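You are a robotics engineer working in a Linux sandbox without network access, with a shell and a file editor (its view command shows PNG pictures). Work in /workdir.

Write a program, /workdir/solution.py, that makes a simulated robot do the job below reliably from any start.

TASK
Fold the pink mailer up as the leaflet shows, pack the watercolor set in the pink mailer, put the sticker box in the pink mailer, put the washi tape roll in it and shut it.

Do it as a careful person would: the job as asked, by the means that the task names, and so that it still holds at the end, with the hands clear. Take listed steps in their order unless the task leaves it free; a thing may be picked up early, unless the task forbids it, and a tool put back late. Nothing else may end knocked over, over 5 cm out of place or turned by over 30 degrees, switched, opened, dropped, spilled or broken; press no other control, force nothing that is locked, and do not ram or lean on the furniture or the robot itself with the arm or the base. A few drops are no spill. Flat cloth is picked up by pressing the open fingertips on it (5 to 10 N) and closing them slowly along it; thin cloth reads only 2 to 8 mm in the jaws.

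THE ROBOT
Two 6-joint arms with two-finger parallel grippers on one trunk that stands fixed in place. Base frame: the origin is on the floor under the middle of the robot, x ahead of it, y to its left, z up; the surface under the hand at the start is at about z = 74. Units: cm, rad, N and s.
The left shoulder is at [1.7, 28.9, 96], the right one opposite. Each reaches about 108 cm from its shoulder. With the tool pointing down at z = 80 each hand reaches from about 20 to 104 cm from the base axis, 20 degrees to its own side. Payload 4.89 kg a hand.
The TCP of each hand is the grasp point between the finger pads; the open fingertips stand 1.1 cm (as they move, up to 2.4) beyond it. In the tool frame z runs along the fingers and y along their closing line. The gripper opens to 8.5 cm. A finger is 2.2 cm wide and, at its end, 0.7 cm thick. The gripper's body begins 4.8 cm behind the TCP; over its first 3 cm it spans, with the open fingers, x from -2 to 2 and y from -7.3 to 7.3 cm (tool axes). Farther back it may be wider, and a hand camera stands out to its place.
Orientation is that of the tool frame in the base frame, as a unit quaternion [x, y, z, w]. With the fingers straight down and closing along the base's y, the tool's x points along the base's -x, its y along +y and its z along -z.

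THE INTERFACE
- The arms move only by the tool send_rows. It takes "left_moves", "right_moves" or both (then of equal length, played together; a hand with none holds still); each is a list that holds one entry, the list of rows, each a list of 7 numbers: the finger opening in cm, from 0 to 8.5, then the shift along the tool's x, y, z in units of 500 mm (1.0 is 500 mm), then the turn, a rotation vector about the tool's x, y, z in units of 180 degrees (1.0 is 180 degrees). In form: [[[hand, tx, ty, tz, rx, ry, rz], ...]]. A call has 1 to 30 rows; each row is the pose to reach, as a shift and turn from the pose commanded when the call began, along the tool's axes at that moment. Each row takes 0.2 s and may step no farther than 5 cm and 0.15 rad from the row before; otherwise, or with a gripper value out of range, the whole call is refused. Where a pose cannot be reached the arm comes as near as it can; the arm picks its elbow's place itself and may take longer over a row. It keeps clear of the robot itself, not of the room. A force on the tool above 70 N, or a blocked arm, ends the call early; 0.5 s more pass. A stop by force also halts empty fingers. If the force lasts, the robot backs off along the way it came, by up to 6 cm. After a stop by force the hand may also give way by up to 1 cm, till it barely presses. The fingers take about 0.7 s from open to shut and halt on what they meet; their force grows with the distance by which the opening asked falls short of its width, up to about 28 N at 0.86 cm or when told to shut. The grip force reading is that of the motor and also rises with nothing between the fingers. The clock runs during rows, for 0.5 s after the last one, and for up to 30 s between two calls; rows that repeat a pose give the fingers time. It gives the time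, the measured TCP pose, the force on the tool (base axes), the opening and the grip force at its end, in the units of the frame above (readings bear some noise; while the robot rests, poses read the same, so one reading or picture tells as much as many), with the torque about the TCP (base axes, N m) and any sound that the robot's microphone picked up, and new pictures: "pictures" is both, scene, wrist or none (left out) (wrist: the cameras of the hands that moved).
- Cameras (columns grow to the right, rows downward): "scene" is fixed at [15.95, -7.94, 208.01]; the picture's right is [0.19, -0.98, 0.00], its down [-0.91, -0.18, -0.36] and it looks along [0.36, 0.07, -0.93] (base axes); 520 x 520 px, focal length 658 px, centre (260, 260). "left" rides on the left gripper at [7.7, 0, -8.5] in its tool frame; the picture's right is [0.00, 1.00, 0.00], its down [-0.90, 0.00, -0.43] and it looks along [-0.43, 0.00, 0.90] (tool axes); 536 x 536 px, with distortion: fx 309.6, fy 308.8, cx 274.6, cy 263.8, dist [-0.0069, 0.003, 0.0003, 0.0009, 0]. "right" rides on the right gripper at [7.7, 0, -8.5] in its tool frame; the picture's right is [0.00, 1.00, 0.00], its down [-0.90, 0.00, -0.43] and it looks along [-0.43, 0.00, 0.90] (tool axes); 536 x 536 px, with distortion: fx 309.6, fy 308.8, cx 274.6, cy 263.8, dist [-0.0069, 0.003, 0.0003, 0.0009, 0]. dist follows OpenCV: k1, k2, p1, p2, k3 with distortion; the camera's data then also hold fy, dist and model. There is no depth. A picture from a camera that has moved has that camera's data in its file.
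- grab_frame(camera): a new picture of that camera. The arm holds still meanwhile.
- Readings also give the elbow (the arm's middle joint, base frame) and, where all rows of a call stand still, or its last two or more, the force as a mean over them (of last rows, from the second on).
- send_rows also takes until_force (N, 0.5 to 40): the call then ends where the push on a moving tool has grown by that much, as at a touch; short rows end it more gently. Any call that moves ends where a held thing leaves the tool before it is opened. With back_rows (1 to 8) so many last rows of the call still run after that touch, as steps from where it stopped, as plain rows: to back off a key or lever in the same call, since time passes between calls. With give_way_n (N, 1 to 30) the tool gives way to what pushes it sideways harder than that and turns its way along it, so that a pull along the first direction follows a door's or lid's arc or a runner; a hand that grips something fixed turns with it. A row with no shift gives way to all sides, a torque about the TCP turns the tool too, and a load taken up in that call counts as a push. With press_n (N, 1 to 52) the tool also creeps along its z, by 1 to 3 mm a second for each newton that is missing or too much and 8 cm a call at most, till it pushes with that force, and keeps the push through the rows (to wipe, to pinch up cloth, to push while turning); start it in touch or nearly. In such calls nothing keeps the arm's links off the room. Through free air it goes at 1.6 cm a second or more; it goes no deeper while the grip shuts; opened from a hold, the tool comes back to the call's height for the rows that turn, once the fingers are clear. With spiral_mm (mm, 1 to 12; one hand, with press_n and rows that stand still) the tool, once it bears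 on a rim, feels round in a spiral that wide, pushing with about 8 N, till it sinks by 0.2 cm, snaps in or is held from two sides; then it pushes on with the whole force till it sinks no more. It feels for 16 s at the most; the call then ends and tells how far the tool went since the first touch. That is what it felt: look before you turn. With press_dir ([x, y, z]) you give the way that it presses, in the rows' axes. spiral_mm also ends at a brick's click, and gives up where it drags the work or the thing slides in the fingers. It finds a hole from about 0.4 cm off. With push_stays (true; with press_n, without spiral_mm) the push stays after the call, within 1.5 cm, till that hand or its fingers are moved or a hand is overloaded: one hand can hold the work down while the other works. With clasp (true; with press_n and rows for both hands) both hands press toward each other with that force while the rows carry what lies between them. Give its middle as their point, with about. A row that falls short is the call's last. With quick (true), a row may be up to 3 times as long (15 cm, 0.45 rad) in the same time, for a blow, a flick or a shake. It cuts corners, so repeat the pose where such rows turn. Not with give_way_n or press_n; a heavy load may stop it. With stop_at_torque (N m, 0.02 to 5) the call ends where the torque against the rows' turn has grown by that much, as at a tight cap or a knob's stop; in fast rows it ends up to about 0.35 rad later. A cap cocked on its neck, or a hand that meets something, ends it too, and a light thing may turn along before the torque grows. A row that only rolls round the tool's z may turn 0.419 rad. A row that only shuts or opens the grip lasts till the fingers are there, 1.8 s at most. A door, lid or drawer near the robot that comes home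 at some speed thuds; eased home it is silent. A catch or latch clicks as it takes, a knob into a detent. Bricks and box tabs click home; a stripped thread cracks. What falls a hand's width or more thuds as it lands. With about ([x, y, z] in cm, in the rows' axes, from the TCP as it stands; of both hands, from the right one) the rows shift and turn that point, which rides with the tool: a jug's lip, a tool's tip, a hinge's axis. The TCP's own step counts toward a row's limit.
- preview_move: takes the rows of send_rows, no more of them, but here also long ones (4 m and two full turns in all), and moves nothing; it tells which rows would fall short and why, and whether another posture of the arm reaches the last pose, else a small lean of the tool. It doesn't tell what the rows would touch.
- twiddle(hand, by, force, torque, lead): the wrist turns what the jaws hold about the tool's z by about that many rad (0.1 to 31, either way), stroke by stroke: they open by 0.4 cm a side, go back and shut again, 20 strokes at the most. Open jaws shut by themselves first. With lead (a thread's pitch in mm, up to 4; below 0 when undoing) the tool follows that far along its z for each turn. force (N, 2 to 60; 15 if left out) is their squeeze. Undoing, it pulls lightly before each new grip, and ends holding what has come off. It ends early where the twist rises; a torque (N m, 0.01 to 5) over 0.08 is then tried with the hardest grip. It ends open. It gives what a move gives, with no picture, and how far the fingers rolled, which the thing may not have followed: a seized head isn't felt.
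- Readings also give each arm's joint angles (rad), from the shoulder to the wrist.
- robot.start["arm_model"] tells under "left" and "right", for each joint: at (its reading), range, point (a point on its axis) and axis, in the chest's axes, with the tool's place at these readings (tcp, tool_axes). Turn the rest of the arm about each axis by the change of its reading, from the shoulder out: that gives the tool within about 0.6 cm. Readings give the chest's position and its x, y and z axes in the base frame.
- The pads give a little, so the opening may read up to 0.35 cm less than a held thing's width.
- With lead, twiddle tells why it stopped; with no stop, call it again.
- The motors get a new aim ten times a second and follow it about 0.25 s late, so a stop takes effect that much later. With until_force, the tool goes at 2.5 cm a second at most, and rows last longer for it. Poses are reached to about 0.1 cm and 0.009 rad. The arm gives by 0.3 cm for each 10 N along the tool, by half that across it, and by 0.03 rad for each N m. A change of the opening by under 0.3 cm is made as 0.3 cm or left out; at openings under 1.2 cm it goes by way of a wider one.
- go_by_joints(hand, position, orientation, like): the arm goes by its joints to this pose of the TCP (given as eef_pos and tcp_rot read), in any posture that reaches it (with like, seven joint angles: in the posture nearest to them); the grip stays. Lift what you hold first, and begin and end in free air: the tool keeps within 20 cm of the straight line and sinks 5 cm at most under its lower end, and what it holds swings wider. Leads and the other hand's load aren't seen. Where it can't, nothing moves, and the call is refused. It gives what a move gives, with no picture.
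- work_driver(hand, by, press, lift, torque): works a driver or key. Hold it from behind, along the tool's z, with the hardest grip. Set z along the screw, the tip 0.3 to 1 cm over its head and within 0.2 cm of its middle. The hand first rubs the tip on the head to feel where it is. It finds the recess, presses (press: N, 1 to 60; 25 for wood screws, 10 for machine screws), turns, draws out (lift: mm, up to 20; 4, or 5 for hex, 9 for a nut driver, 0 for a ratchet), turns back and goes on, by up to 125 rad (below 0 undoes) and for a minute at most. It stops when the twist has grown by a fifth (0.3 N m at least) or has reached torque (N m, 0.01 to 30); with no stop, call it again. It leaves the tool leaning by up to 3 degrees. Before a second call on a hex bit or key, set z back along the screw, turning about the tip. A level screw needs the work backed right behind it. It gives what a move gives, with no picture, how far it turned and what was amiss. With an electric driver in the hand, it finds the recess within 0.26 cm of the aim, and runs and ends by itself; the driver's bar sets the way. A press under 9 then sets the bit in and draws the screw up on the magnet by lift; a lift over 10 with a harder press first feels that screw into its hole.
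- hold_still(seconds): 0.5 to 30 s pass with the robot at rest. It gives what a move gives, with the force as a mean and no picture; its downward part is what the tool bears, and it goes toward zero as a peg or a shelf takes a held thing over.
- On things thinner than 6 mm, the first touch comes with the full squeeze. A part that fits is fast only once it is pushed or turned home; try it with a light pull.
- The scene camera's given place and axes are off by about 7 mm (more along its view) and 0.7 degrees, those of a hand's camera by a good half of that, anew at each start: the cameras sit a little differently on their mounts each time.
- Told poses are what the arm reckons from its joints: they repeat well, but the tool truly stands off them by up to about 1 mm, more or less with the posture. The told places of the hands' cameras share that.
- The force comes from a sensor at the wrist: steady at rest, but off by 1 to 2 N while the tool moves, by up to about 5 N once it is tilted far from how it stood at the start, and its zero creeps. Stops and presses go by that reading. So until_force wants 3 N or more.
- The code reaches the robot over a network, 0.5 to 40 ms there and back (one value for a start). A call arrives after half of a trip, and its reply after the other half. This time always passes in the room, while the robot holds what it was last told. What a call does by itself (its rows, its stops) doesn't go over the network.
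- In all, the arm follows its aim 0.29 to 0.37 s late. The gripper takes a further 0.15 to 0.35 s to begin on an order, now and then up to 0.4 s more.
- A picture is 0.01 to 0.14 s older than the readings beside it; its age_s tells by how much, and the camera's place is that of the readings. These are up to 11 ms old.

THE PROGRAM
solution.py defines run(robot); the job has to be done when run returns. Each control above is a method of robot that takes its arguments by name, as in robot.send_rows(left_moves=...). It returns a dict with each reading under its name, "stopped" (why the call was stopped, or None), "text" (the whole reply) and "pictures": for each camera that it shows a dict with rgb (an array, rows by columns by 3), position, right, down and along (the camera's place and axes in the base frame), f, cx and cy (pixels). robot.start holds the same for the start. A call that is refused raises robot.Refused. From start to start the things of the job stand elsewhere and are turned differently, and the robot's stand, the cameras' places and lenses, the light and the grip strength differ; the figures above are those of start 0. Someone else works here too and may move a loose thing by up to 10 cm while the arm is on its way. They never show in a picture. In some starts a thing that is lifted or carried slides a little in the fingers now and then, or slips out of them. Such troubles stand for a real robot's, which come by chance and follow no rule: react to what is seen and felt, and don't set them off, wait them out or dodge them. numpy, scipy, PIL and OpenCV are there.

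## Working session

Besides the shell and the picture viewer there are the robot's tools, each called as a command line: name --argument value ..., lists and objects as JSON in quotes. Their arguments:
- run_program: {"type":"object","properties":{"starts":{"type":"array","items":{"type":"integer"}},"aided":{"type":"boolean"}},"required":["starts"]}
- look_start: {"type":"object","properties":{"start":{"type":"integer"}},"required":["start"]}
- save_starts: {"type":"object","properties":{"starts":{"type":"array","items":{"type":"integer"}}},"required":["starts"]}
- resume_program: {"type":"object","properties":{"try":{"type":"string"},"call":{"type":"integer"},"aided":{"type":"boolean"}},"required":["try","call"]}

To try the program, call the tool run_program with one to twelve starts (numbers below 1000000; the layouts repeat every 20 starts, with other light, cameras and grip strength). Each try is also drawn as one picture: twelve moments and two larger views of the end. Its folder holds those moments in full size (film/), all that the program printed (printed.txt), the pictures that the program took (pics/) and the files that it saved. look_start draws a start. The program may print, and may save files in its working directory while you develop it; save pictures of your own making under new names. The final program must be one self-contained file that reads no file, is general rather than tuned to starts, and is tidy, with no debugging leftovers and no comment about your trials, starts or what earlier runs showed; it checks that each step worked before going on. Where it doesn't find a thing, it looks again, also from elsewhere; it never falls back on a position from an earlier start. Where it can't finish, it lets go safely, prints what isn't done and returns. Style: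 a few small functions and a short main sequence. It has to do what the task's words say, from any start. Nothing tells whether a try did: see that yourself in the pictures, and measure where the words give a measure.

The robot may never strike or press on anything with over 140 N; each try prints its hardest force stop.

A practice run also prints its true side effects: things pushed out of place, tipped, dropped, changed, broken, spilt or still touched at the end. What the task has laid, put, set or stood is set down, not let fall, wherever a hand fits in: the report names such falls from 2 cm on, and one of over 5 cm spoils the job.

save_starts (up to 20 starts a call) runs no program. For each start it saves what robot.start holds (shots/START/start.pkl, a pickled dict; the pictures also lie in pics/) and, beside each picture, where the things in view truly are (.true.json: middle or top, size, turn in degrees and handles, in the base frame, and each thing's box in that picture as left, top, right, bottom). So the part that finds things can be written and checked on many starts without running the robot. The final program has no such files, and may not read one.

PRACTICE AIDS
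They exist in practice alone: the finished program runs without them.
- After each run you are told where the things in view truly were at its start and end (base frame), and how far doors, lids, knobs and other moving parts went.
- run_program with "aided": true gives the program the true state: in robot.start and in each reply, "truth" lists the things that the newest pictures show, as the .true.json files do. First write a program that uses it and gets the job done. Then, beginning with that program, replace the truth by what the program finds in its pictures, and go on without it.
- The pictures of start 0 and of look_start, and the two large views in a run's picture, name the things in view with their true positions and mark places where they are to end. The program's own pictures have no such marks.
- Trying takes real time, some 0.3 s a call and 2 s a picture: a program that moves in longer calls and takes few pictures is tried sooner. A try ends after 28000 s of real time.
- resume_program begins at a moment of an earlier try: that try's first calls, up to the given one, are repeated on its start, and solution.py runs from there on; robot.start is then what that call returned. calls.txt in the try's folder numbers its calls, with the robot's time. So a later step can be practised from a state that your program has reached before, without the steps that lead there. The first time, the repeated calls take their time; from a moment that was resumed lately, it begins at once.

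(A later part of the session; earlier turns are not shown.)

```bash
cd /workdir; wc -l src/*.py; cat src/a_head.py src/b_see.py
```

```text
  156 src/a_head.py
  243 src/b_see.py
  134 src/c_hands.py
  142 src/d_job.py
  155 src/e_goods.py
   83 src/f_place.py
  184 src/g_fold.py
  106 src/h_shut.py
 1203 total
"""Fold the pink mailer, pack it and shut it.

The flat blank is first slid to the table's front edge, where a finger gets under its panels.
Card springs back, so every crease is bent well past its final angle. The hand cameras are
calibrated on the blank's outline and then find the mailer and the goods anew at every step.

Lengths are in cm, angles in degrees. Moves are written in the frame of the thing worked on:
X to its right, Y to its back, Z up from the table. Side -1 is the left, +1 the right.
"""
import re

import cv2
import numpy as np
from scipy.optimize import least_squares
from scipy.spatial.transform import Rotation

TABLE = 74.0                      # height of the table top
FACING = -90.0                    # yaw of a thing whose back points away from the robot
LEFT, RIGHT = -1, 1
HAND = {LEFT: "left", RIGHT: "right"}
TRIES = 3
X, Y, Z = np.eye(3)


class Trouble(Exception):
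    """A move or a look did not go as planned."""


# ---------------------------------------------------------------- geometry

def vec(*parts):
    return np.array(parts, float)


def unit(v):
    return v / np.linalg.norm(v, axis=-1, keepdims=True)


def sin(angle):
    return np.sin(np.radians(angle))


def cos(angle):
    return np.cos(np.radians(angle))


def wrap(angle, period=360):
    return (angle + period / 2) % period - period / 2


def heading(angle):
    return vec(cos(angle), sin(angle), 0)


def turn(axis, angle):
    return Rotation.from_rotvec(unit(axis) * np.radians(angle)).as_matrix()


def placed(points, pose):
    """Points of a thing's own frame in the base frame."""
    origin = vec(pose["x"], pose["y"], TABLE + pose.get("z", 0))
    return points @ turn(Z, pose["yaw"]).T + origin


def pointing(along, camera):
    """Tool axes with the fingers along one direction and the camera toward another."""
    z = unit(along)
    x = unit(camera - z * (camera @ z))
    return np.c_[x, np.cross(z, x), z]


def leaning(toward, angle, camera):
    """Tool axes with the fingers down and the wrist leant over by an angle."""
    return pointing(-cos(angle) * Z - sin(angle) * toward, camera)


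def standoff(axes, normal):
    """Where the middle of the shut fingertips is when their corner touches a face."""
    return normal * (1.1 * abs(axes[:, 0] @ normal) + 0.7 * abs(axes[:, 1] @ normal))


DOWN = pointing(-Z, -Y)


# ---------------------------------------------------------------- shapes

def mirrored(half):
    return half + [(-x, y) for x, y in reversed(half)]


def cut_pattern():
    """The blank's panels: name -> (parent, way it lies from its crease, crease, outline)."""
    panels = {
        "base": (None, Y, 0, mirrored([(8.83, -5.65), (8.83, 5.65)])),
        "front": ("base", -Y, 5.65, mirrored([(8.5, -5.65), (8.5, -12.1), (1.1, -12.1), (0.6, -11.2)])),
        "back": ("base", Y, 5.65, mirrored([(8.5, 5.65), (8.5, 12.15)])),
        "lid": ("back", Y, 12.15, mirrored([(7.69, 12.15), (7.69, 23.13)])),
        "flap": ("lid", Y, 23.13, mirrored([(7.2, 23.13), (7.2, 26.65), (6.9, 27.8), (6.05, 28.65),
                                           (4.9, 28.95)])),
    }
    ear = [(8.5, 5.9), (13.1, 5.9), (13.5, 6.3), (13.5, 10.4), (11.1, 11.75), (8.5, 11.85)]
    sides = {
        "back ear": ("back", 8.5, ear),
        "front ear": ("front", 8.5, [(x, -y) for x, y in ear]),
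        "outer": ("base", 8.83, [(8.83, -5.72), (15.33, -5.72), (15.33, 5.72), (8.83, 5.72)]),
        "top": ("outer", 15.33, [(15.33, -5.35), (16.0, -5.35), (16.0, 5.35), (15.33, 5.35)]),
        "inner": ("top", 16.0, [(16.0, -5.35), (22.3, -5.0), (22.3, 5.0), (16.0, 5.35)]),
        "wing": ("lid", 7.69, [(7.69, 12.35), (9, 12.6), (10, 13.2), (11, 14.1), (12, 15.3), (13.1, 17),
                               (13.1, 20.3), (7.69, 22.4)]),
    }
    for side in HAND:
        for name, (parent, crease, outline) in sides.items():
            parent = (parent, side) if parent in sides else parent
            panels[name, side] = (parent, side * X, crease, [(side * x, y) for x, y in outline])
    return panels


PANELS = cut_pattern()


def mailer_faces(pose):
    """The mailer's panels in the base frame; the pose holds its place and its creases' angles."""
    frames, faces = {None: (np.eye(3), 0.15 * Z)}, []
    for name, (parent, way, crease, outline) in PANELS.items():
        axes, origin = frames[parent]
        bend = turn(np.cross(way, Z), pose.get(name, 0))
        axes, origin = frames[name] = axes @ bend, origin + axes @ (way - bend @ way) * crease
        faces.append(placed(np.pad(outline, ((0, 0), (0, 1))) @ axes.T + origin, pose))
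    return faces


class Good:
    """A thing to pack: its colour, size and place, and how the hand keeps clear of the walls there."""

    def __init__(self, name, colour, size, place, lean=0, tilt=0):
        self.name, self.colour, self.size, self.place = name, colour, vec(*size), vec(*place)
        self.lean, self.tilt = lean, tilt     # of the wrist, to the front and to the right
        self.round = size[0] == size[1]
        corners = [heading(a) for a in range(0, 360, 20)] if self.round else \
            [vec(1, 1, 0), vec(-1, 1, 0), vec(-1, -1, 0), vec(1, -1, 0)]
        self.foot = np.array(corners) * self.size / 2
        self.radius = np.linalg.norm(self.foot[0])
        self.girth = np.linalg.norm(self.foot - np.roll(self.foot, 1, 0), axis=1).sum()

    def faces(self, pose):
        low = placed(self.foot, pose | dict(yaw=0) if self.round else pose)
        high = low + self.size[2] * Z
        return [high] + [np.array([low[i - 1], low[i], high[i], high[i - 1]]) for i in range(len(low))]


WATERCOLOR = Good("watercolor set", "blue", (7.2, 5.0, 1.7), (0, 3.0), lean=12)
STICKERS = Good("sticker box", "yellow", (6.0, 4.4, 1.6), (0.7, -1.85))
WASHI = Good("washi tape roll", "teal", (4.2, 4.2, 1.6), (-3.5, -1.85), tilt=12)
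GOODS = (WATERCOLOR, STICKERS, WASHI)


# ---------------------------------------------------------------- pictures

def chroma(picture):
    """Log red/green, log blue/green and log green of every pixel."""
    logs = np.log(cv2.GaussianBlur(np.asarray(picture["rgb"], np.float32), (0, 0), 0.8) + 8)
    return np.dstack([logs[..., 0] - logs[..., 1], logs[..., 2] - logs[..., 1], logs[..., 1]])


def wood_colour(picture):
    """The table's chroma as this camera shows it; all colours are judged against it."""
    pixels = chroma(picture).reshape(-1, 3)
    pixels = pixels[(pixels[:, 0] > 0) & (abs(pixels[:, 1] + 0.4) < 0.2) & (pixels[:, 2] > 4.6)]
    for spread in (0.1, 0.06):
        pixels = pixels[np.linalg.norm((pixels - np.median(pixels, axis=0))[:, :2], axis=1) < spread]
    return np.median(pixels, axis=0)


def sample(image, spots):
    """An image's values at pixel positions; zero outside it."""
    col, row = np.moveaxis(np.round(np.clip(spots, -1, len(image))).astype(int) + 1, -1, 0)
    return np.pad(image, 1)[row, col]


def grown(mask, radius):
    size = 2 * int(round(radius)) + 1
    return cv2.dilate(mask.astype(np.uint8), cv2.getStructuringElement(cv2.MORPH_ELLIPSE, (size, size))) > 0


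def joined(mask, seeds):
    """The parts of a mask that hang together with some seeds."""
    labels = cv2.connectedComponents(mask.astype(np.uint8))[1]
    return np.isin(labels, labels[seeds & mask])


class Camera:
    """What is learnt about one camera: its colour cast and how it sits off its told place."""

    def __init__(self, picture):
        self.wood = wood_colour(picture)
        self.error = np.zeros(6)              # shift in cm and turn in degrees, in its own axes


class View:
    """One picture, sorted into colours, with its geometry."""

    def __init__(self, camera, picture, fingers=()):
        self.camera, self.picture, self.fingers = camera, picture, fingers
        red, blue, self.light = np.moveaxis(chroma(picture) - camera.wood, -1, 0)
        rgb = np.asarray(picture["rgb"])
        glare = rgb[..., 0] > 245
        yellow = (blue + 0.7 * red < -0.24) & (red > -0.33)
        wood = ((abs(red + blue) < 0.1) | glare) & (abs(blue) < 0.15) & (self.light > -0.9) & ~yellow
        dull = (abs(red + blue - 0.07) < 0.2) & (red > -0.1) & (abs(blue) < 0.22) & (self.light > -1.25)
        pink = (red + blue > 0.3) & (red > 0) & (abs(blue - 0.42) < 0.24) & (self.light > -1.7)
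        pink |= glare & (rgb[..., 1] < 240) & (blue > 0.25) & (red + blue > 0.2)
        self.pure = {"yellow": yellow, "blue": (blue - red > 0.8) & (blue > 0.38) & (self.light < -0.25),
                     "teal": (red < -0.33) & (blue > -0.05) & (blue < 0.05 - 0.5 * red)}
        shine = {"yellow": rgb[..., 1] > 240, "blue": (blue - red > 0.5) & (red < -0.15) & (self.light > -1.2),
                 "teal": (red < -0.25) & (abs(blue - 0.15) < 0.15) & (self.light > 0)}
        self.masks = {colour: joined(mask | shine[colour], ~grown(~mask, 1)) for colour, mask in self.pure.items()}
        self.masks |= {"pink": pink, "wood": wood, "ground": wood | dull, "known": wood | dull | pink}

    def frame(self):
        axes = np.array([self.picture[key] for key in ("right", "down", "along")]).T
        shift, twist = self.camera.error[:3], np.radians(self.camera.error[3:])
        return axes @ Rotation.from_rotvec(twist).as_matrix(), self.picture["position"] + axes @ shift

    def project(self, points):
        axes, origin = self.frame()
        x, y, z = np.moveaxis((points - origin) @ axes, -1, 0)
        x, y = np.clip([x, y] / np.maximum(z, 1), -2, 2)
        pic, r = self.picture, x * x + y * y
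        k1, k2, p1, p2, k3 = pic.get("dist", np.zeros(5))
        k = 1 + k1 * r + k2 * r ** 2 + k3 * r ** 3
        x, y = x * k + 2 * p1 * x * y + p2 * (r + 2 * x * x), y * k + 2 * p2 * x * y + p1 * (r + 2 * y * y)
        return np.stack([pic["cx"] + pic["f"] * x, pic["cy"] + pic.get("fy", pic["f"]) * y], -1)

    def scale(self, points):
        """Pixels per cm at these points."""
        axes, origin = self.frame()
        return self.picture["f"] / np.maximum((points - origin) @ axes[:, 2], 1)

    def draw(self, faces):
        drawn = np.zeros(self.light.shape, np.uint8)
        for face in faces:
            cv2.fillPoly(drawn, [np.round(self.project(face) * 16).astype(np.int32)], 1, shift=4)
        return drawn > 0

    def map(self, mask, height=0.0):
        """A mask of this view laid on the table's map."""
        return sample(mask, self.project(MAP + height * Z))


CELL = 0.5                        # the table's map: base-frame points, rows along x
MAP = np.stack(np.meshgrid(np.arange(10, 115, CELL), np.arange(-70, 70, CELL), TABLE, indexing="ij"), -1)[:, :, 0]


def mapped(faces):
    """The map cells under some faces."""
    drawn = np.zeros(MAP.shape[:2], np.uint8)
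    for face in faces:
        cv2.fillPoly(drawn, [np.round((face - MAP[0, 0])[:, 1::-1] / CELL).astype(np.int32)], 1)
    return drawn > 0


def edge_weights(faces):
    """Matrices that make points all along the faces' edges, and the edges' directions, of the corners."""
    corners = np.eye(sum(map(len, faces)))
    points, directions, first = [], [], 0
    for face in faces:
        for i in range(len(face)):
            a, b = corners[first + i], corners[first + (i + 1) % len(face)]
            length = np.linalg.norm(face[i] - face[(i + 1) % len(face)])
            count = int(length / 0.4) + 1
            points += [a + (b - a) * (k + 0.5) / count for k in range(count)]
            directions += [(b - a) / length] * count
        first += len(face)
    return np.array(points), np.array(directions)


def match_outline(view, colour, faces, points, directions, reach):
    """Pair the points on the faces' outline with the nearest border of a colour, across the outline."""
    spots = view.project(points)
    normals = unit(view.project(points + 0.1 * directions) - spots + 1e-9)[:, ::-1] * (1, -1)
    drawn = view.draw(faces)
    ahead, behind = sample(drawn, spots + 2 * normals), sample(drawn, spots - 2 * normals)
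    normals[ahead] *= -1
    scale = view.scale(points)
    steps = np.arange(-60, 61)
    line = spots[:, None] + steps[:, None] * normals[:, None]
    inside, known = sample(view.masks[colour], line), sample(view.masks["known"], line)
    border = inside & np.roll(inside, 2, 1) & ~np.roll(inside, -1, 1) & np.roll(known & ~inside, -6, 1)
    distance = np.where(border, abs(steps + 0.5), np.inf)
    found = np.flatnonzero((ahead != behind) & (distance.min(1) < np.minimum(reach * scale, 50)))
    return found, line[found, distance[found].argmin(1)] + normals[found] / 2, normals[found], scale[found]


def fit(views, colour, shape, pose, free=(), calibrate=False):
    """Fit a shape's outline to a colour; gives the pose and the length of outline that agrees."""
    pose, keys = dict(pose), ["x", "y", "yaw", *free]
    cameras = list({view.camera: None for view in views}) if calibrate else []
    on_edges, along_edges = edge_weights(shape(pose))
    guess = np.r_[[pose.get(key, 0) for key in keys], 0]
    doubt = np.r_[5, 5, [20] * (len(keys) - 2), 0.7, [0.5] * 6 * len(cameras)]
    values = np.concatenate([guess] + [camera.error for camera in cameras])
    guess = np.r_[guess, np.zeros(6 * len(cameras))]

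    def gaps(values):
        pose.update(zip(keys, values))
        for camera, error in zip(cameras, values[len(keys) + 1:].reshape(-1, 6)):
            camera.error = error
        points, bleed = on_edges @ np.vstack(shape(pose)), values[len(keys)]
        return np.concatenate([(np.sum((view.project(points[found]) - spots) * normals, 1) + bleed) / scale
                               for view, (found, spots, normals, scale) in zip(views, matches)])

    for reach in (3.0, 2.0, 1.0, 0.6, 0.4):
        faces = shape(pose)
        corners = np.vstack(faces)
        matches = [match_outline(view, colour, faces, on_edges @ corners, along_edges @ corners, reach)
                   for view in views]
        values = least_squares(lambda v: np.r_[gaps(v), 0.15 * (v - guess) / doubt], values,
                               loss="soft_l1", f_scale=reach / 6, x_scale=doubt, max_nfev=8).x
        agreeing = 0.4 * np.sum(abs(gaps(values)) < 0.2)
    return pose, agreeing


def mismatch(view, pose):
    """The area in which the mailer shows where its model does not, or the ground where it does."""
    drawn = view.draw(mailer_faces(pose))
    scale = view.scale(placed(np.zeros(3), pose))
    wrong = joined(view.masks["pink"], drawn) & ~grown(drawn, 0.3 * scale)
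    wrong |= view.masks["ground"] & ~grown(~drawn, 0.3 * scale)
    return np.sum(grown(~grown(~wrong | view.draw(view.fingers), 1), 1)) / scale ** 2


def fit_mailer(view, pose, creases):
    """Fit the mailer's place and some creases' angles, which may be far from those expected."""
    pose = fit([view], "pink", mailer_faces, pose)[0]
    for crease in creases:
        angles = pose[crease] % 10 + np.arange(-30, 111, 10)
        costs = [mismatch(view, pose | {crease: angle}) + abs(angle - pose[crease]) / 20 for angle in angles]
        pose[crease] = angles[np.argmin(costs)]
    return fit([view], "pink", mailer_faces, pose, creases)


def search_mailer(views, pose, yaws):
    """The mailer's rough place anywhere on the table, given how it is folded."""
    votes = sum(view.map(view.masks["pink"]) * 1.0 - view.map(view.masks["ground"]) for view in views)
    votes = np.pad(np.clip(votes, -1, 1).astype(np.float32), 64)
    middle = MAP[64, 64]
    best, found = -np.inf, None
    for yaw in yaws:
        faces = mailer_faces(pose | dict(x=middle[0], y=middle[1], yaw=yaw))
        shadows = [middle + (face - middle) * 40 / (40 + TABLE - face[:, 2:]) for face in faces]
        body = mapped(shadows)[:129, :129]
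        pattern = (1.5 * body - 0.5 * grown(body, 5)).astype(np.float32)
        scores = cv2.matchTemplate(votes, pattern, cv2.TM_CCORR)
        if scores.max() > best:
            x, y, _ = MAP[np.unravel_index(scores.argmax(), scores.shape)]
            best, found = scores.max(), pose | dict(x=x, y=y, yaw=yaw)
    return found


def patches(view, good, height):
    """Rough poses of the patches that have about a good's colour and size."""
    boxes = set()
    for masks in (view.pure, view.masks):
        mask = grown(view.map(masks[good.colour], height + good.size[2]), 1).astype(np.uint8)
        boxes |= set(map(cv2.minAreaRect, cv2.findContours(mask, cv2.RETR_EXTERNAL, cv2.CHAIN_APPROX_NONE)[0]))
    for (col, row), sides, angle in boxes:
        x, y = MAP[0, 0, :2] + CELL * vec(row, col)
        if np.abs(np.log(CELL * (np.sort(sides)[::-1] + 0.1) / good.size[:2])).max() < 0.45:
            yaw = FACING if good.round else 90 * (sides[0] > sides[1]) - angle
            yield dict(x=x, y=y, z=height, yaw=yaw)


def find_good(views, good, height=0):
    """A good's pose from the view that shows its outline best, or None."""
    best, found = 0.7 * good.girth, None
    for view in views:
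        for guess in patches(view, good, height):
            pose, agreeing = fit([view], good.colour, good.faces, guess)
            if agreeing > best:
                best, found = agreeing, pose | dict(yaw=FACING + wrap(pose["yaw"] - FACING, 180) * (not good.round))
    return found


def table_edge(views, middle):
    """The x of the table's front edge: the sharpest step from dark floor to light wood."""
    xs = np.arange(25, 70, 0.05)
    strip = np.stack(np.meshgrid(xs, middle + np.arange(-30, 30, 0.5), TABLE), -1)[:, :, 0]
    rise = np.zeros(len(xs))
    for view in views:
        spots = view.project(strip)
        light, ground = sample(view.light, spots), sample(view.masks["ground"], spots)
        step = (np.roll(light, -4, 1) - np.roll(light, 4, 1)) * np.roll(ground, -8, 1) * np.roll(ground, 8, 1)
        rise += step.sum(0) * (xs < view.frame()[1][0])
    if rise.max() < 10:
        raise Trouble("the table's edge is not in view")
    peak = (abs(xs - xs[rise.argmax()]) < 0.5) & (rise > rise.max() / 2)
    return np.average(xs[peak], weights=rise[peak])
```

```bash
cd /workdir; cat src/c_hands.py src/d_job.py src/f_place.py
```

```text
# ---------------------------------------------------------------- hands

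REACH = 88                        # level distance from the shoulder, for fingers that point down


def overhang(opening):
    """How far the fingertips stand beyond the TCP."""
    return np.interp(opening, [0, 2, 4, 6, 7.5, 8.5], [2.4, 2.35, 2.2, 1.85, 1.45, 1.1])


class Hand:
    """One gripper, led by its fingertips in a thing's frame, with X toward the hand's own side.

    A waypoint is any of a frame (a pose), a place, tool axes and an opening, alone or in a
    tuple; what it leaves out stays. A new frame alone thus carries the hand along with it.
    """

    def __init__(self, robot, side):
        self.robot, self.side, self.name = robot, side, HAND[side]
        self.shoulder = vec(*robot.start["arm_model"][self.name]["point"][0])
        self.reply, self.frame = robot.start, dict(x=0, y=0, yaw=FACING)
        self.opening, self.load, self.clicks = 8.5, None, 0
        self.feel()

    def feel(self):
        """Take the measured pose as the commanded one."""
        self.tcp = vec(*self.reply[self.name + "_eef_pos"])
        self.axes = Rotation.from_quat(self.reply[self.name + "_tcp_rot"]).as_matrix()

    def basis(self, frame):
        return turn(Z, frame["yaw"]) * (self.side, 1, 1), placed(np.zeros(3), frame)

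    def pose(self):
        """The fingertips' place and the tool's axes in the present frame."""
        basis, origin = self.basis(self.frame)
        tip = self.tcp + self.axes[:, 2] * overhang(self.opening)
        return (tip - origin) @ basis, basis.T @ self.axes * (1, self.side, 1)

    def by(self, shift):
        return self.pose()[0] + shift

    def fingers(self):
        """The face that the fingers turn to the hand's camera."""
        half, end = self.opening / 2 + 1.4, overhang(self.opening) + 0.3
        return self.tcp + vec([1.1, -half, -4], [1.1, -half, end], [1.1, half, end], [1.1, half, -4]) @ self.axes.T

    def excess(self, frame, place):
        """The level way from a place back toward the shoulder, and how far it is beyond easy reach."""
        basis, origin = self.basis(frame)
        back = ((self.shoulder - origin) @ basis - place) * (1, 1, 0)
        return unit(back), max(np.linalg.norm(back) - np.interp(place[2], [8, 30], [REACH, REACH - 6]), 0)

    def targets(self, waypoints):
        """Waypoints as fingertips, tool axes and opening in the base frame, each with its frame."""
        parts = {"frame": self.frame, 0: self.opening, 1: self.pose()[0], 2: self.pose()[1]}
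        for waypoint in waypoints:
            for part in waypoint if isinstance(waypoint, tuple) else [waypoint]:
                parts["frame" if isinstance(part, dict) else np.ndim(part)] = part
            basis, origin = self.basis(parts["frame"])
            yield origin + basis @ parts[1], basis @ parts[2] * (1, self.side, 1), parts[0], parts["frame"]

    def row(self, tcp, axes, opening):
        twist = Rotation.from_matrix(self.axes.T @ axes).as_rotvec() / np.pi
        return np.r_[opening, (tcp - self.tcp) @ self.axes / 50, twist].tolist()

    def go(self, *waypoints, **options):
        return move({self: waypoints}, **options)

    def grip(self, opening):
        """Move the fingers alone."""
        self.go((self.by(self.pose()[1][:, 2] * (overhang(opening) - overhang(self.opening))), opening))

    def press(self, force, opening=None):
        """Press down, and keep pressing until the next move."""
        still = [() if opening is None else opening] * 6
        self.go(*still, press_n=force, press_dir=(-self.axes[2]).tolist(), push_stays=True)


def plan_rows(hands, targets, step):
    """Even rows through the targets, as (number of the target, one TCP pose for each hand)."""
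    starts = [(hand.tcp + hand.axes[:, 2] * overhang(hand.opening), hand.axes, hand.opening) for hand in hands]
    for number, ends in enumerate(targets):
        legs = [(a, b, Rotation.from_matrix(a[1].T @ b[1]).as_rotvec()) for a, b in zip(starts, ends)]
        count = max(max(np.linalg.norm(b[0] - a[0]) / step, np.linalg.norm(twist) / 0.14) for a, b, twist in legs)
        for share in np.linspace(0, 1, int(count) + 2)[1:]:
            poses = []
            for a, b, twist in legs:
                axes = a[1] @ Rotation.from_rotvec(share * twist).as_matrix()
                beyond = overhang(a[2]) + share * (overhang(b[2]) - overhang(a[2]))
                poses.append((a[0] + share * (b[0] - a[0]) - beyond * axes[:, 2], axes, b[2]))
            yield number, poses
        starts = ends


def send(hands, rows, options):
    """Send one call's rows; gives the reason for a stop, if any, and how many rows were done."""
    moves = {hand.name + "_moves": [[hand.row(*poses[i]) for poses in rows]] for i, hand in enumerate(hands)}
    reply = hands[0].robot.send_rows(**moves, **options)
    stop, short = reply["stopped"] or "", "out of reach" in reply["text"]
    last = re.search(r"row (\d+)", stop)
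    last = min(int(last[1]), len(rows)) if last else len(rows)
    hands[0].clicks += str(reply.get("heard")).count("click")
    for hand, pose in zip(hands, rows[last - 1]):
        hand.reply, (hand.tcp, hand.axes, hand.opening) = reply, pose
        if stop or short or "press_n" in options:
            hand.feel()
        if short and np.linalg.norm(hand.tcp - pose[0]) > 1.5:
            stop = f"a pose is out of the {hand.name} hand's reach"
    return stop, last - bool(stop)


def move(plans, step=3.6, settle=False, **options):
    """Lead hands through their waypoints together; gives whether a guarded move met something."""
    hands = list(plans)
    count = max(map(len, plans.values())) + 2 * settle
    targets = list(zip(*[hand.targets([*plans[hand], *[()] * count][:count]) for hand in hands]))
    for hand, target in zip(hands, targets[-1]):
        hand.frame = target[3]
    while targets:
        rows = list(plan_rows(hands, targets, step))
        stop, done = send(hands, [poses for _, poses in rows[:30]], options)
        if "as much as was asked" in stop:
            return True
        if "held thing" in stop and hands[0].load:
            good, hands[0].load = hands[0].load, None
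            raise Trouble(f"the {good.name} slipped from the fingers")
        if stop and "held thing" not in stop:
            raise Trouble(stop)
        targets = targets[rows[done][0]:] if done < len(rows) else []
    if settle:
        for hand in hands:
            hand.feel()
    return False

# ---------------------------------------------------------------- looking

REST = vec(25, 0, 24)             # beside the mailer and above all else
LOOKOUT = vec(5, 7, 29)           # puts the hand's camera over the mailer's base
MIDDLE = vec(0, 6, 0)             # of the flat blank


def squared(pose):
    """A frame at a pose's place, with its back pointing away from the robot."""
    return dict(x=pose["x"], y=pose["y"], yaw=FACING)


def shifted(pose, x, y, z=0):
    """A frame at a place given in a pose's own frame."""
    spot = placed(vec(x, y, 0), pose)
    return dict(x=spot[0], y=spot[1], z=z, yaw=pose["yaw"])


def offset(pose, frame):
    """A pose's place in another frame."""
    return (placed(np.zeros(3), pose) - placed(np.zeros(3), frame)) @ turn(Z, frame["yaw"])


class Job:
    """The hands, the cameras, and what they have told about the table and the things on it."""

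    def __init__(self, robot):
        self.robot = robot
        self.hands = {side: Hand(robot, side) for side in HAND}
        self.cameras = {name: Camera(picture) for name, picture in robot.start["pictures"].items()}
        self.mailer = None                    # its place and its creases' angles
        self.goods = {}                       # good -> pose
        self.edge = None                      # x of the table's front edge
        self.bare = np.zeros(MAP.shape[:2], bool)

    def view(self, hand=None):
        """A new picture from a hand's camera, or from the one over the scene."""
        name = hand.name if hand else "scene"
        picture = self.robot.grab_frame(camera=name)["pictures"][name]
        return View(self.cameras[name], picture, [hand.fingers()] if hand else [])

    def look(self, hand, frame, place, axes=DOWN, opening=0):
        """A picture from a hand's camera, taken as near to a place as the hand gets."""
        back, excess = hand.excess(frame, place)
        hand.go((frame, place + excess * back, axes, opening), settle=True)
        return self.view(hand)

    def rest(self, *hands):
        """Bring hands to their places beside the mailer, and let them work in its frame from there."""
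        frame, plans = squared(self.mailer), {}
        for hand in hands or self.hands.values():
            back, excess = hand.excess(frame, REST)
            plans[hand] = [(frame, REST + excess * back, DOWN, 0)]
        move(plans, settle=True)
        for hand in self.hands.values():
            hand.frame = self.mailer


def survey(job):
    """Look over the table from several sides; this also calibrates the cameras on the blank."""
    views = [View(job.cameras[name], picture) for name, picture in job.robot.start["pictures"].items()]
    job.mailer = job.mailer or search_mailer(views, {}, range(-180, 180, 5))
    frame, views = squared(shifted(job.mailer, *MIDDLE)), []
    job.rest()
    for hand in job.hands.values():
        views.append(job.look(hand, frame, vec(28, -2, 30)))
        views.append(job.look(hand, frame, vec(8, -6, 22), pointing(-Z, heading(-10))))
        views.append(job.look(hand, frame, vec(0, -6, 24), pointing(-Z, heading(190))))
        job.rest(hand)
    views.append(job.view())
    job.mailer = search_mailer(views, {}, range(-180, 180, 5))
    job.mailer, agreeing = fit(views, "pink", mailer_faces, job.mailer, calibrate=True)
    if agreeing < 300 or max(mismatch(view, job.mailer) for view in views) > 25:
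        job.mailer = search_mailer(views[-2:], {}, range(-180, 180, 5))
        raise Trouble("the flat mailer is not clearly seen")
    job.edge = table_edge(views, frame["y"])
    for view in views:
        job.bare |= view.map(view.masks["wood"] | view.masks["pink"])
    for good in GOODS:
        job.goods[good] = find_good(views, good) or search_table(job, good)
        job.bare |= grown(mapped(good.faces(job.goods[good])), 2 / CELL)


def search_table(job, good):
    """Look all over the table for a good."""
    job.rest()
    pose = find_good([job.view()], good)
    for place in (vec(28, 8, 30), LOOKOUT, vec(45, 8, 30), vec(28, 25, 30)):
        for hand in job.hands.values():
            if not pose:
                pose = find_good([job.look(hand, squared(job.mailer), place)], good)
                job.rest(hand)
    if not pose:
        raise Trouble(f"the {good.name} is not to be found")
    return pose


def see_mailer(job, *creases):
    """Find the mailer anew from above, with the angles of some of its creases; gives the view."""
    for side, allowed in ((RIGHT, 15), (LEFT, 20), (RIGHT, 30)):
        view = job.look(job.hands[side], squared(job.mailer), LOOKOUT)
        pose, agreeing = fit_mailer(view, job.mailer, creases)
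        seen = agreeing > 30 and mismatch(view, pose) < allowed
        job.mailer = pose if seen else search_mailer([view], job.mailer, pose["yaw"] + np.arange(-60, 61, 5))
        job.rest(job.hands[side])
        if seen:
            return view
    raise Trouble("the mailer is not clearly seen")


def back_off(job):
    """Set down what is held, let go of the mailer and draw the hands back."""
    for hand in job.hands.values():
        if hand.load:
            set_down(hand, hand.tcp[2] - TABLE - 2)
        hand.feel()
        hand.grip(max(hand.opening, 3) if hand.opening else 0)
        hand.go(hand.by(-6 * hand.pose()[1][:, 2]), settle=True)
        hand.go(hand.by(max(REST[2] - hand.pose()[0][2], 0) * Z))
    job.rest()


def attempt(job, step, *details):
    """Do a step, and back off after trouble; gives whether it went well."""
    try:
        step(job, *details)
    except Trouble as trouble:
        print("trouble:", trouble)
        back_off(job)
        return False
    return True


def persist(job, step, *details):
    """Do a step; after trouble, look and do it again."""
    for _ in range(TRIES):
        if attempt(job, step, *details):
            return
        if job.goods:
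            see_mailer(job)
    raise Trouble("a step kept failing")

# ---------------------------------------------------------------- sliding the blank to the table's edge

INSET = 2.5                       # of the base's middle behind the edge, for folding
WORK_AREA = np.pad(mirrored([(24.5, -4), (24.5, 7), (20, 7), (20, 32)]), ((0, 0), (0, 1)))
NOTCH, MOUTH = vec(11.7, 12.95, 0), vec(12.5, 13.1, 0)        # between back ear and lid wing


def plan_stroke(pose, goal, edge):
    """The blank's poses along one stroke toward its goal, and whether it is taken back to front."""
    swing = wrap(goal["yaw"] - pose["yaw"])
    start, end = placed(MIDDLE, pose), placed(MIDDLE, goal)
    reverse = abs(swing) > 100
    if reverse:
        swing, end[0] = swing - 90 * np.sign(swing), edge + 16
    middles = np.linspace([*start[:2], pose["yaw"]], [*end[:2], pose["yaw"] + swing], 13)
    return [shifted(dict(x=x, y=y, yaw=yaw), *-MIDDLE) for x, y, yaw in middles], reverse


def swept_area(job, goal):
    """The part of the table that sliding and folding need."""
    first = plan_stroke(job.mailer, goal, job.edge)[0]
    poses = first + plan_stroke(first[-1], goal, job.edge)[0]
    faces = [face for pose in poses for face in mailer_faces(pose)]
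    return grown(mapped(faces + [placed(WORK_AREA, goal)]), 1.5 / CELL)


def in_the_way(job, area):
    return [good for good in GOODS if (mapped(good.faces(job.goods[good])) & area).any()]


def choose_goal(job):
    """The place at the table's edge that is least in the way of other things."""
    def cost(goal):
        area = swept_area(job, goal)
        blocked = area & ~job.bare & (MAP[..., 0] > job.edge + 1)
        parking = sum(10 if parking_spot(job, good, area) else 1000 for good in in_the_way(job, area))
        return blocked.sum() * CELL ** 2 + parking + abs(goal["y"])

    return min((dict(x=job.edge + INSET, y=y, yaw=FACING) for y in range(-6, 7, 2)), key=cost)


def stroke(job, path, reverse):
    """Stand a finger in each notch of the blank and lead it along a path."""
    def finger(hand, pose, place, height=0.0):
        frame = pose | dict(yaw=pose["yaw"] + 180 * reverse)
        place = place * (1, -1 if reverse else 1, 1) + height * Z
        back, excess = hand.excess(frame, place)
        axes = leaning(back, min(excess / 0.43, 25), -Y)
        return frame, place + standoff(axes, Z), axes

    def both(*stations, **options):
        move({hand: [finger(hand, *station) for station in stations] for hand in job.hands.values()}, **options)

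    both((path[0], MOUTH, 14), settle=True)
    views = [job.view(hand) for hand in job.hands.values()]
    pose, agreeing = fit(views, "pink", mailer_faces, path[0])
    job.mailer = pose
    if agreeing > 30 and np.linalg.norm(offset(pose, path[0])) < 0.7:
        both((pose, MOUTH, 0.5))
        both(*[(pose, MOUTH, 0.2)] * 4, press_n=4)
        both((pose, NOTCH), press_n=4, step=0.3)
        both(*[(pose, NOTCH) for pose in path[1:]], press_n=4, step=2.5)
        both((path[-1], MOUTH), (path[-1], MOUTH, 14))
        job.mailer = path[-1]
    job.rest()


def slide_to_edge(job):
    """Clear the way and slide the blank till its front wall hangs over the table's edge."""
    goal = choose_goal(job)
    for _ in range(4 * TRIES):
        see_mailer(job)
        across, along, _ = offset(job.mailer, goal)
        if abs(across) < 1.5 and abs(along) < 0.4 and abs(wrap(job.mailer["yaw"] - FACING)) < 1.5:
            return
        area = swept_area(job, goal)
        blocking = in_the_way(job, area)
        for good in blocking:
            persist(job, park, good, area)
        if not blocking:
            attempt(job, stroke, *plan_stroke(job.mailer, goal, job.edge))
    raise Trouble("the blank does not come to the table's edge")
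```

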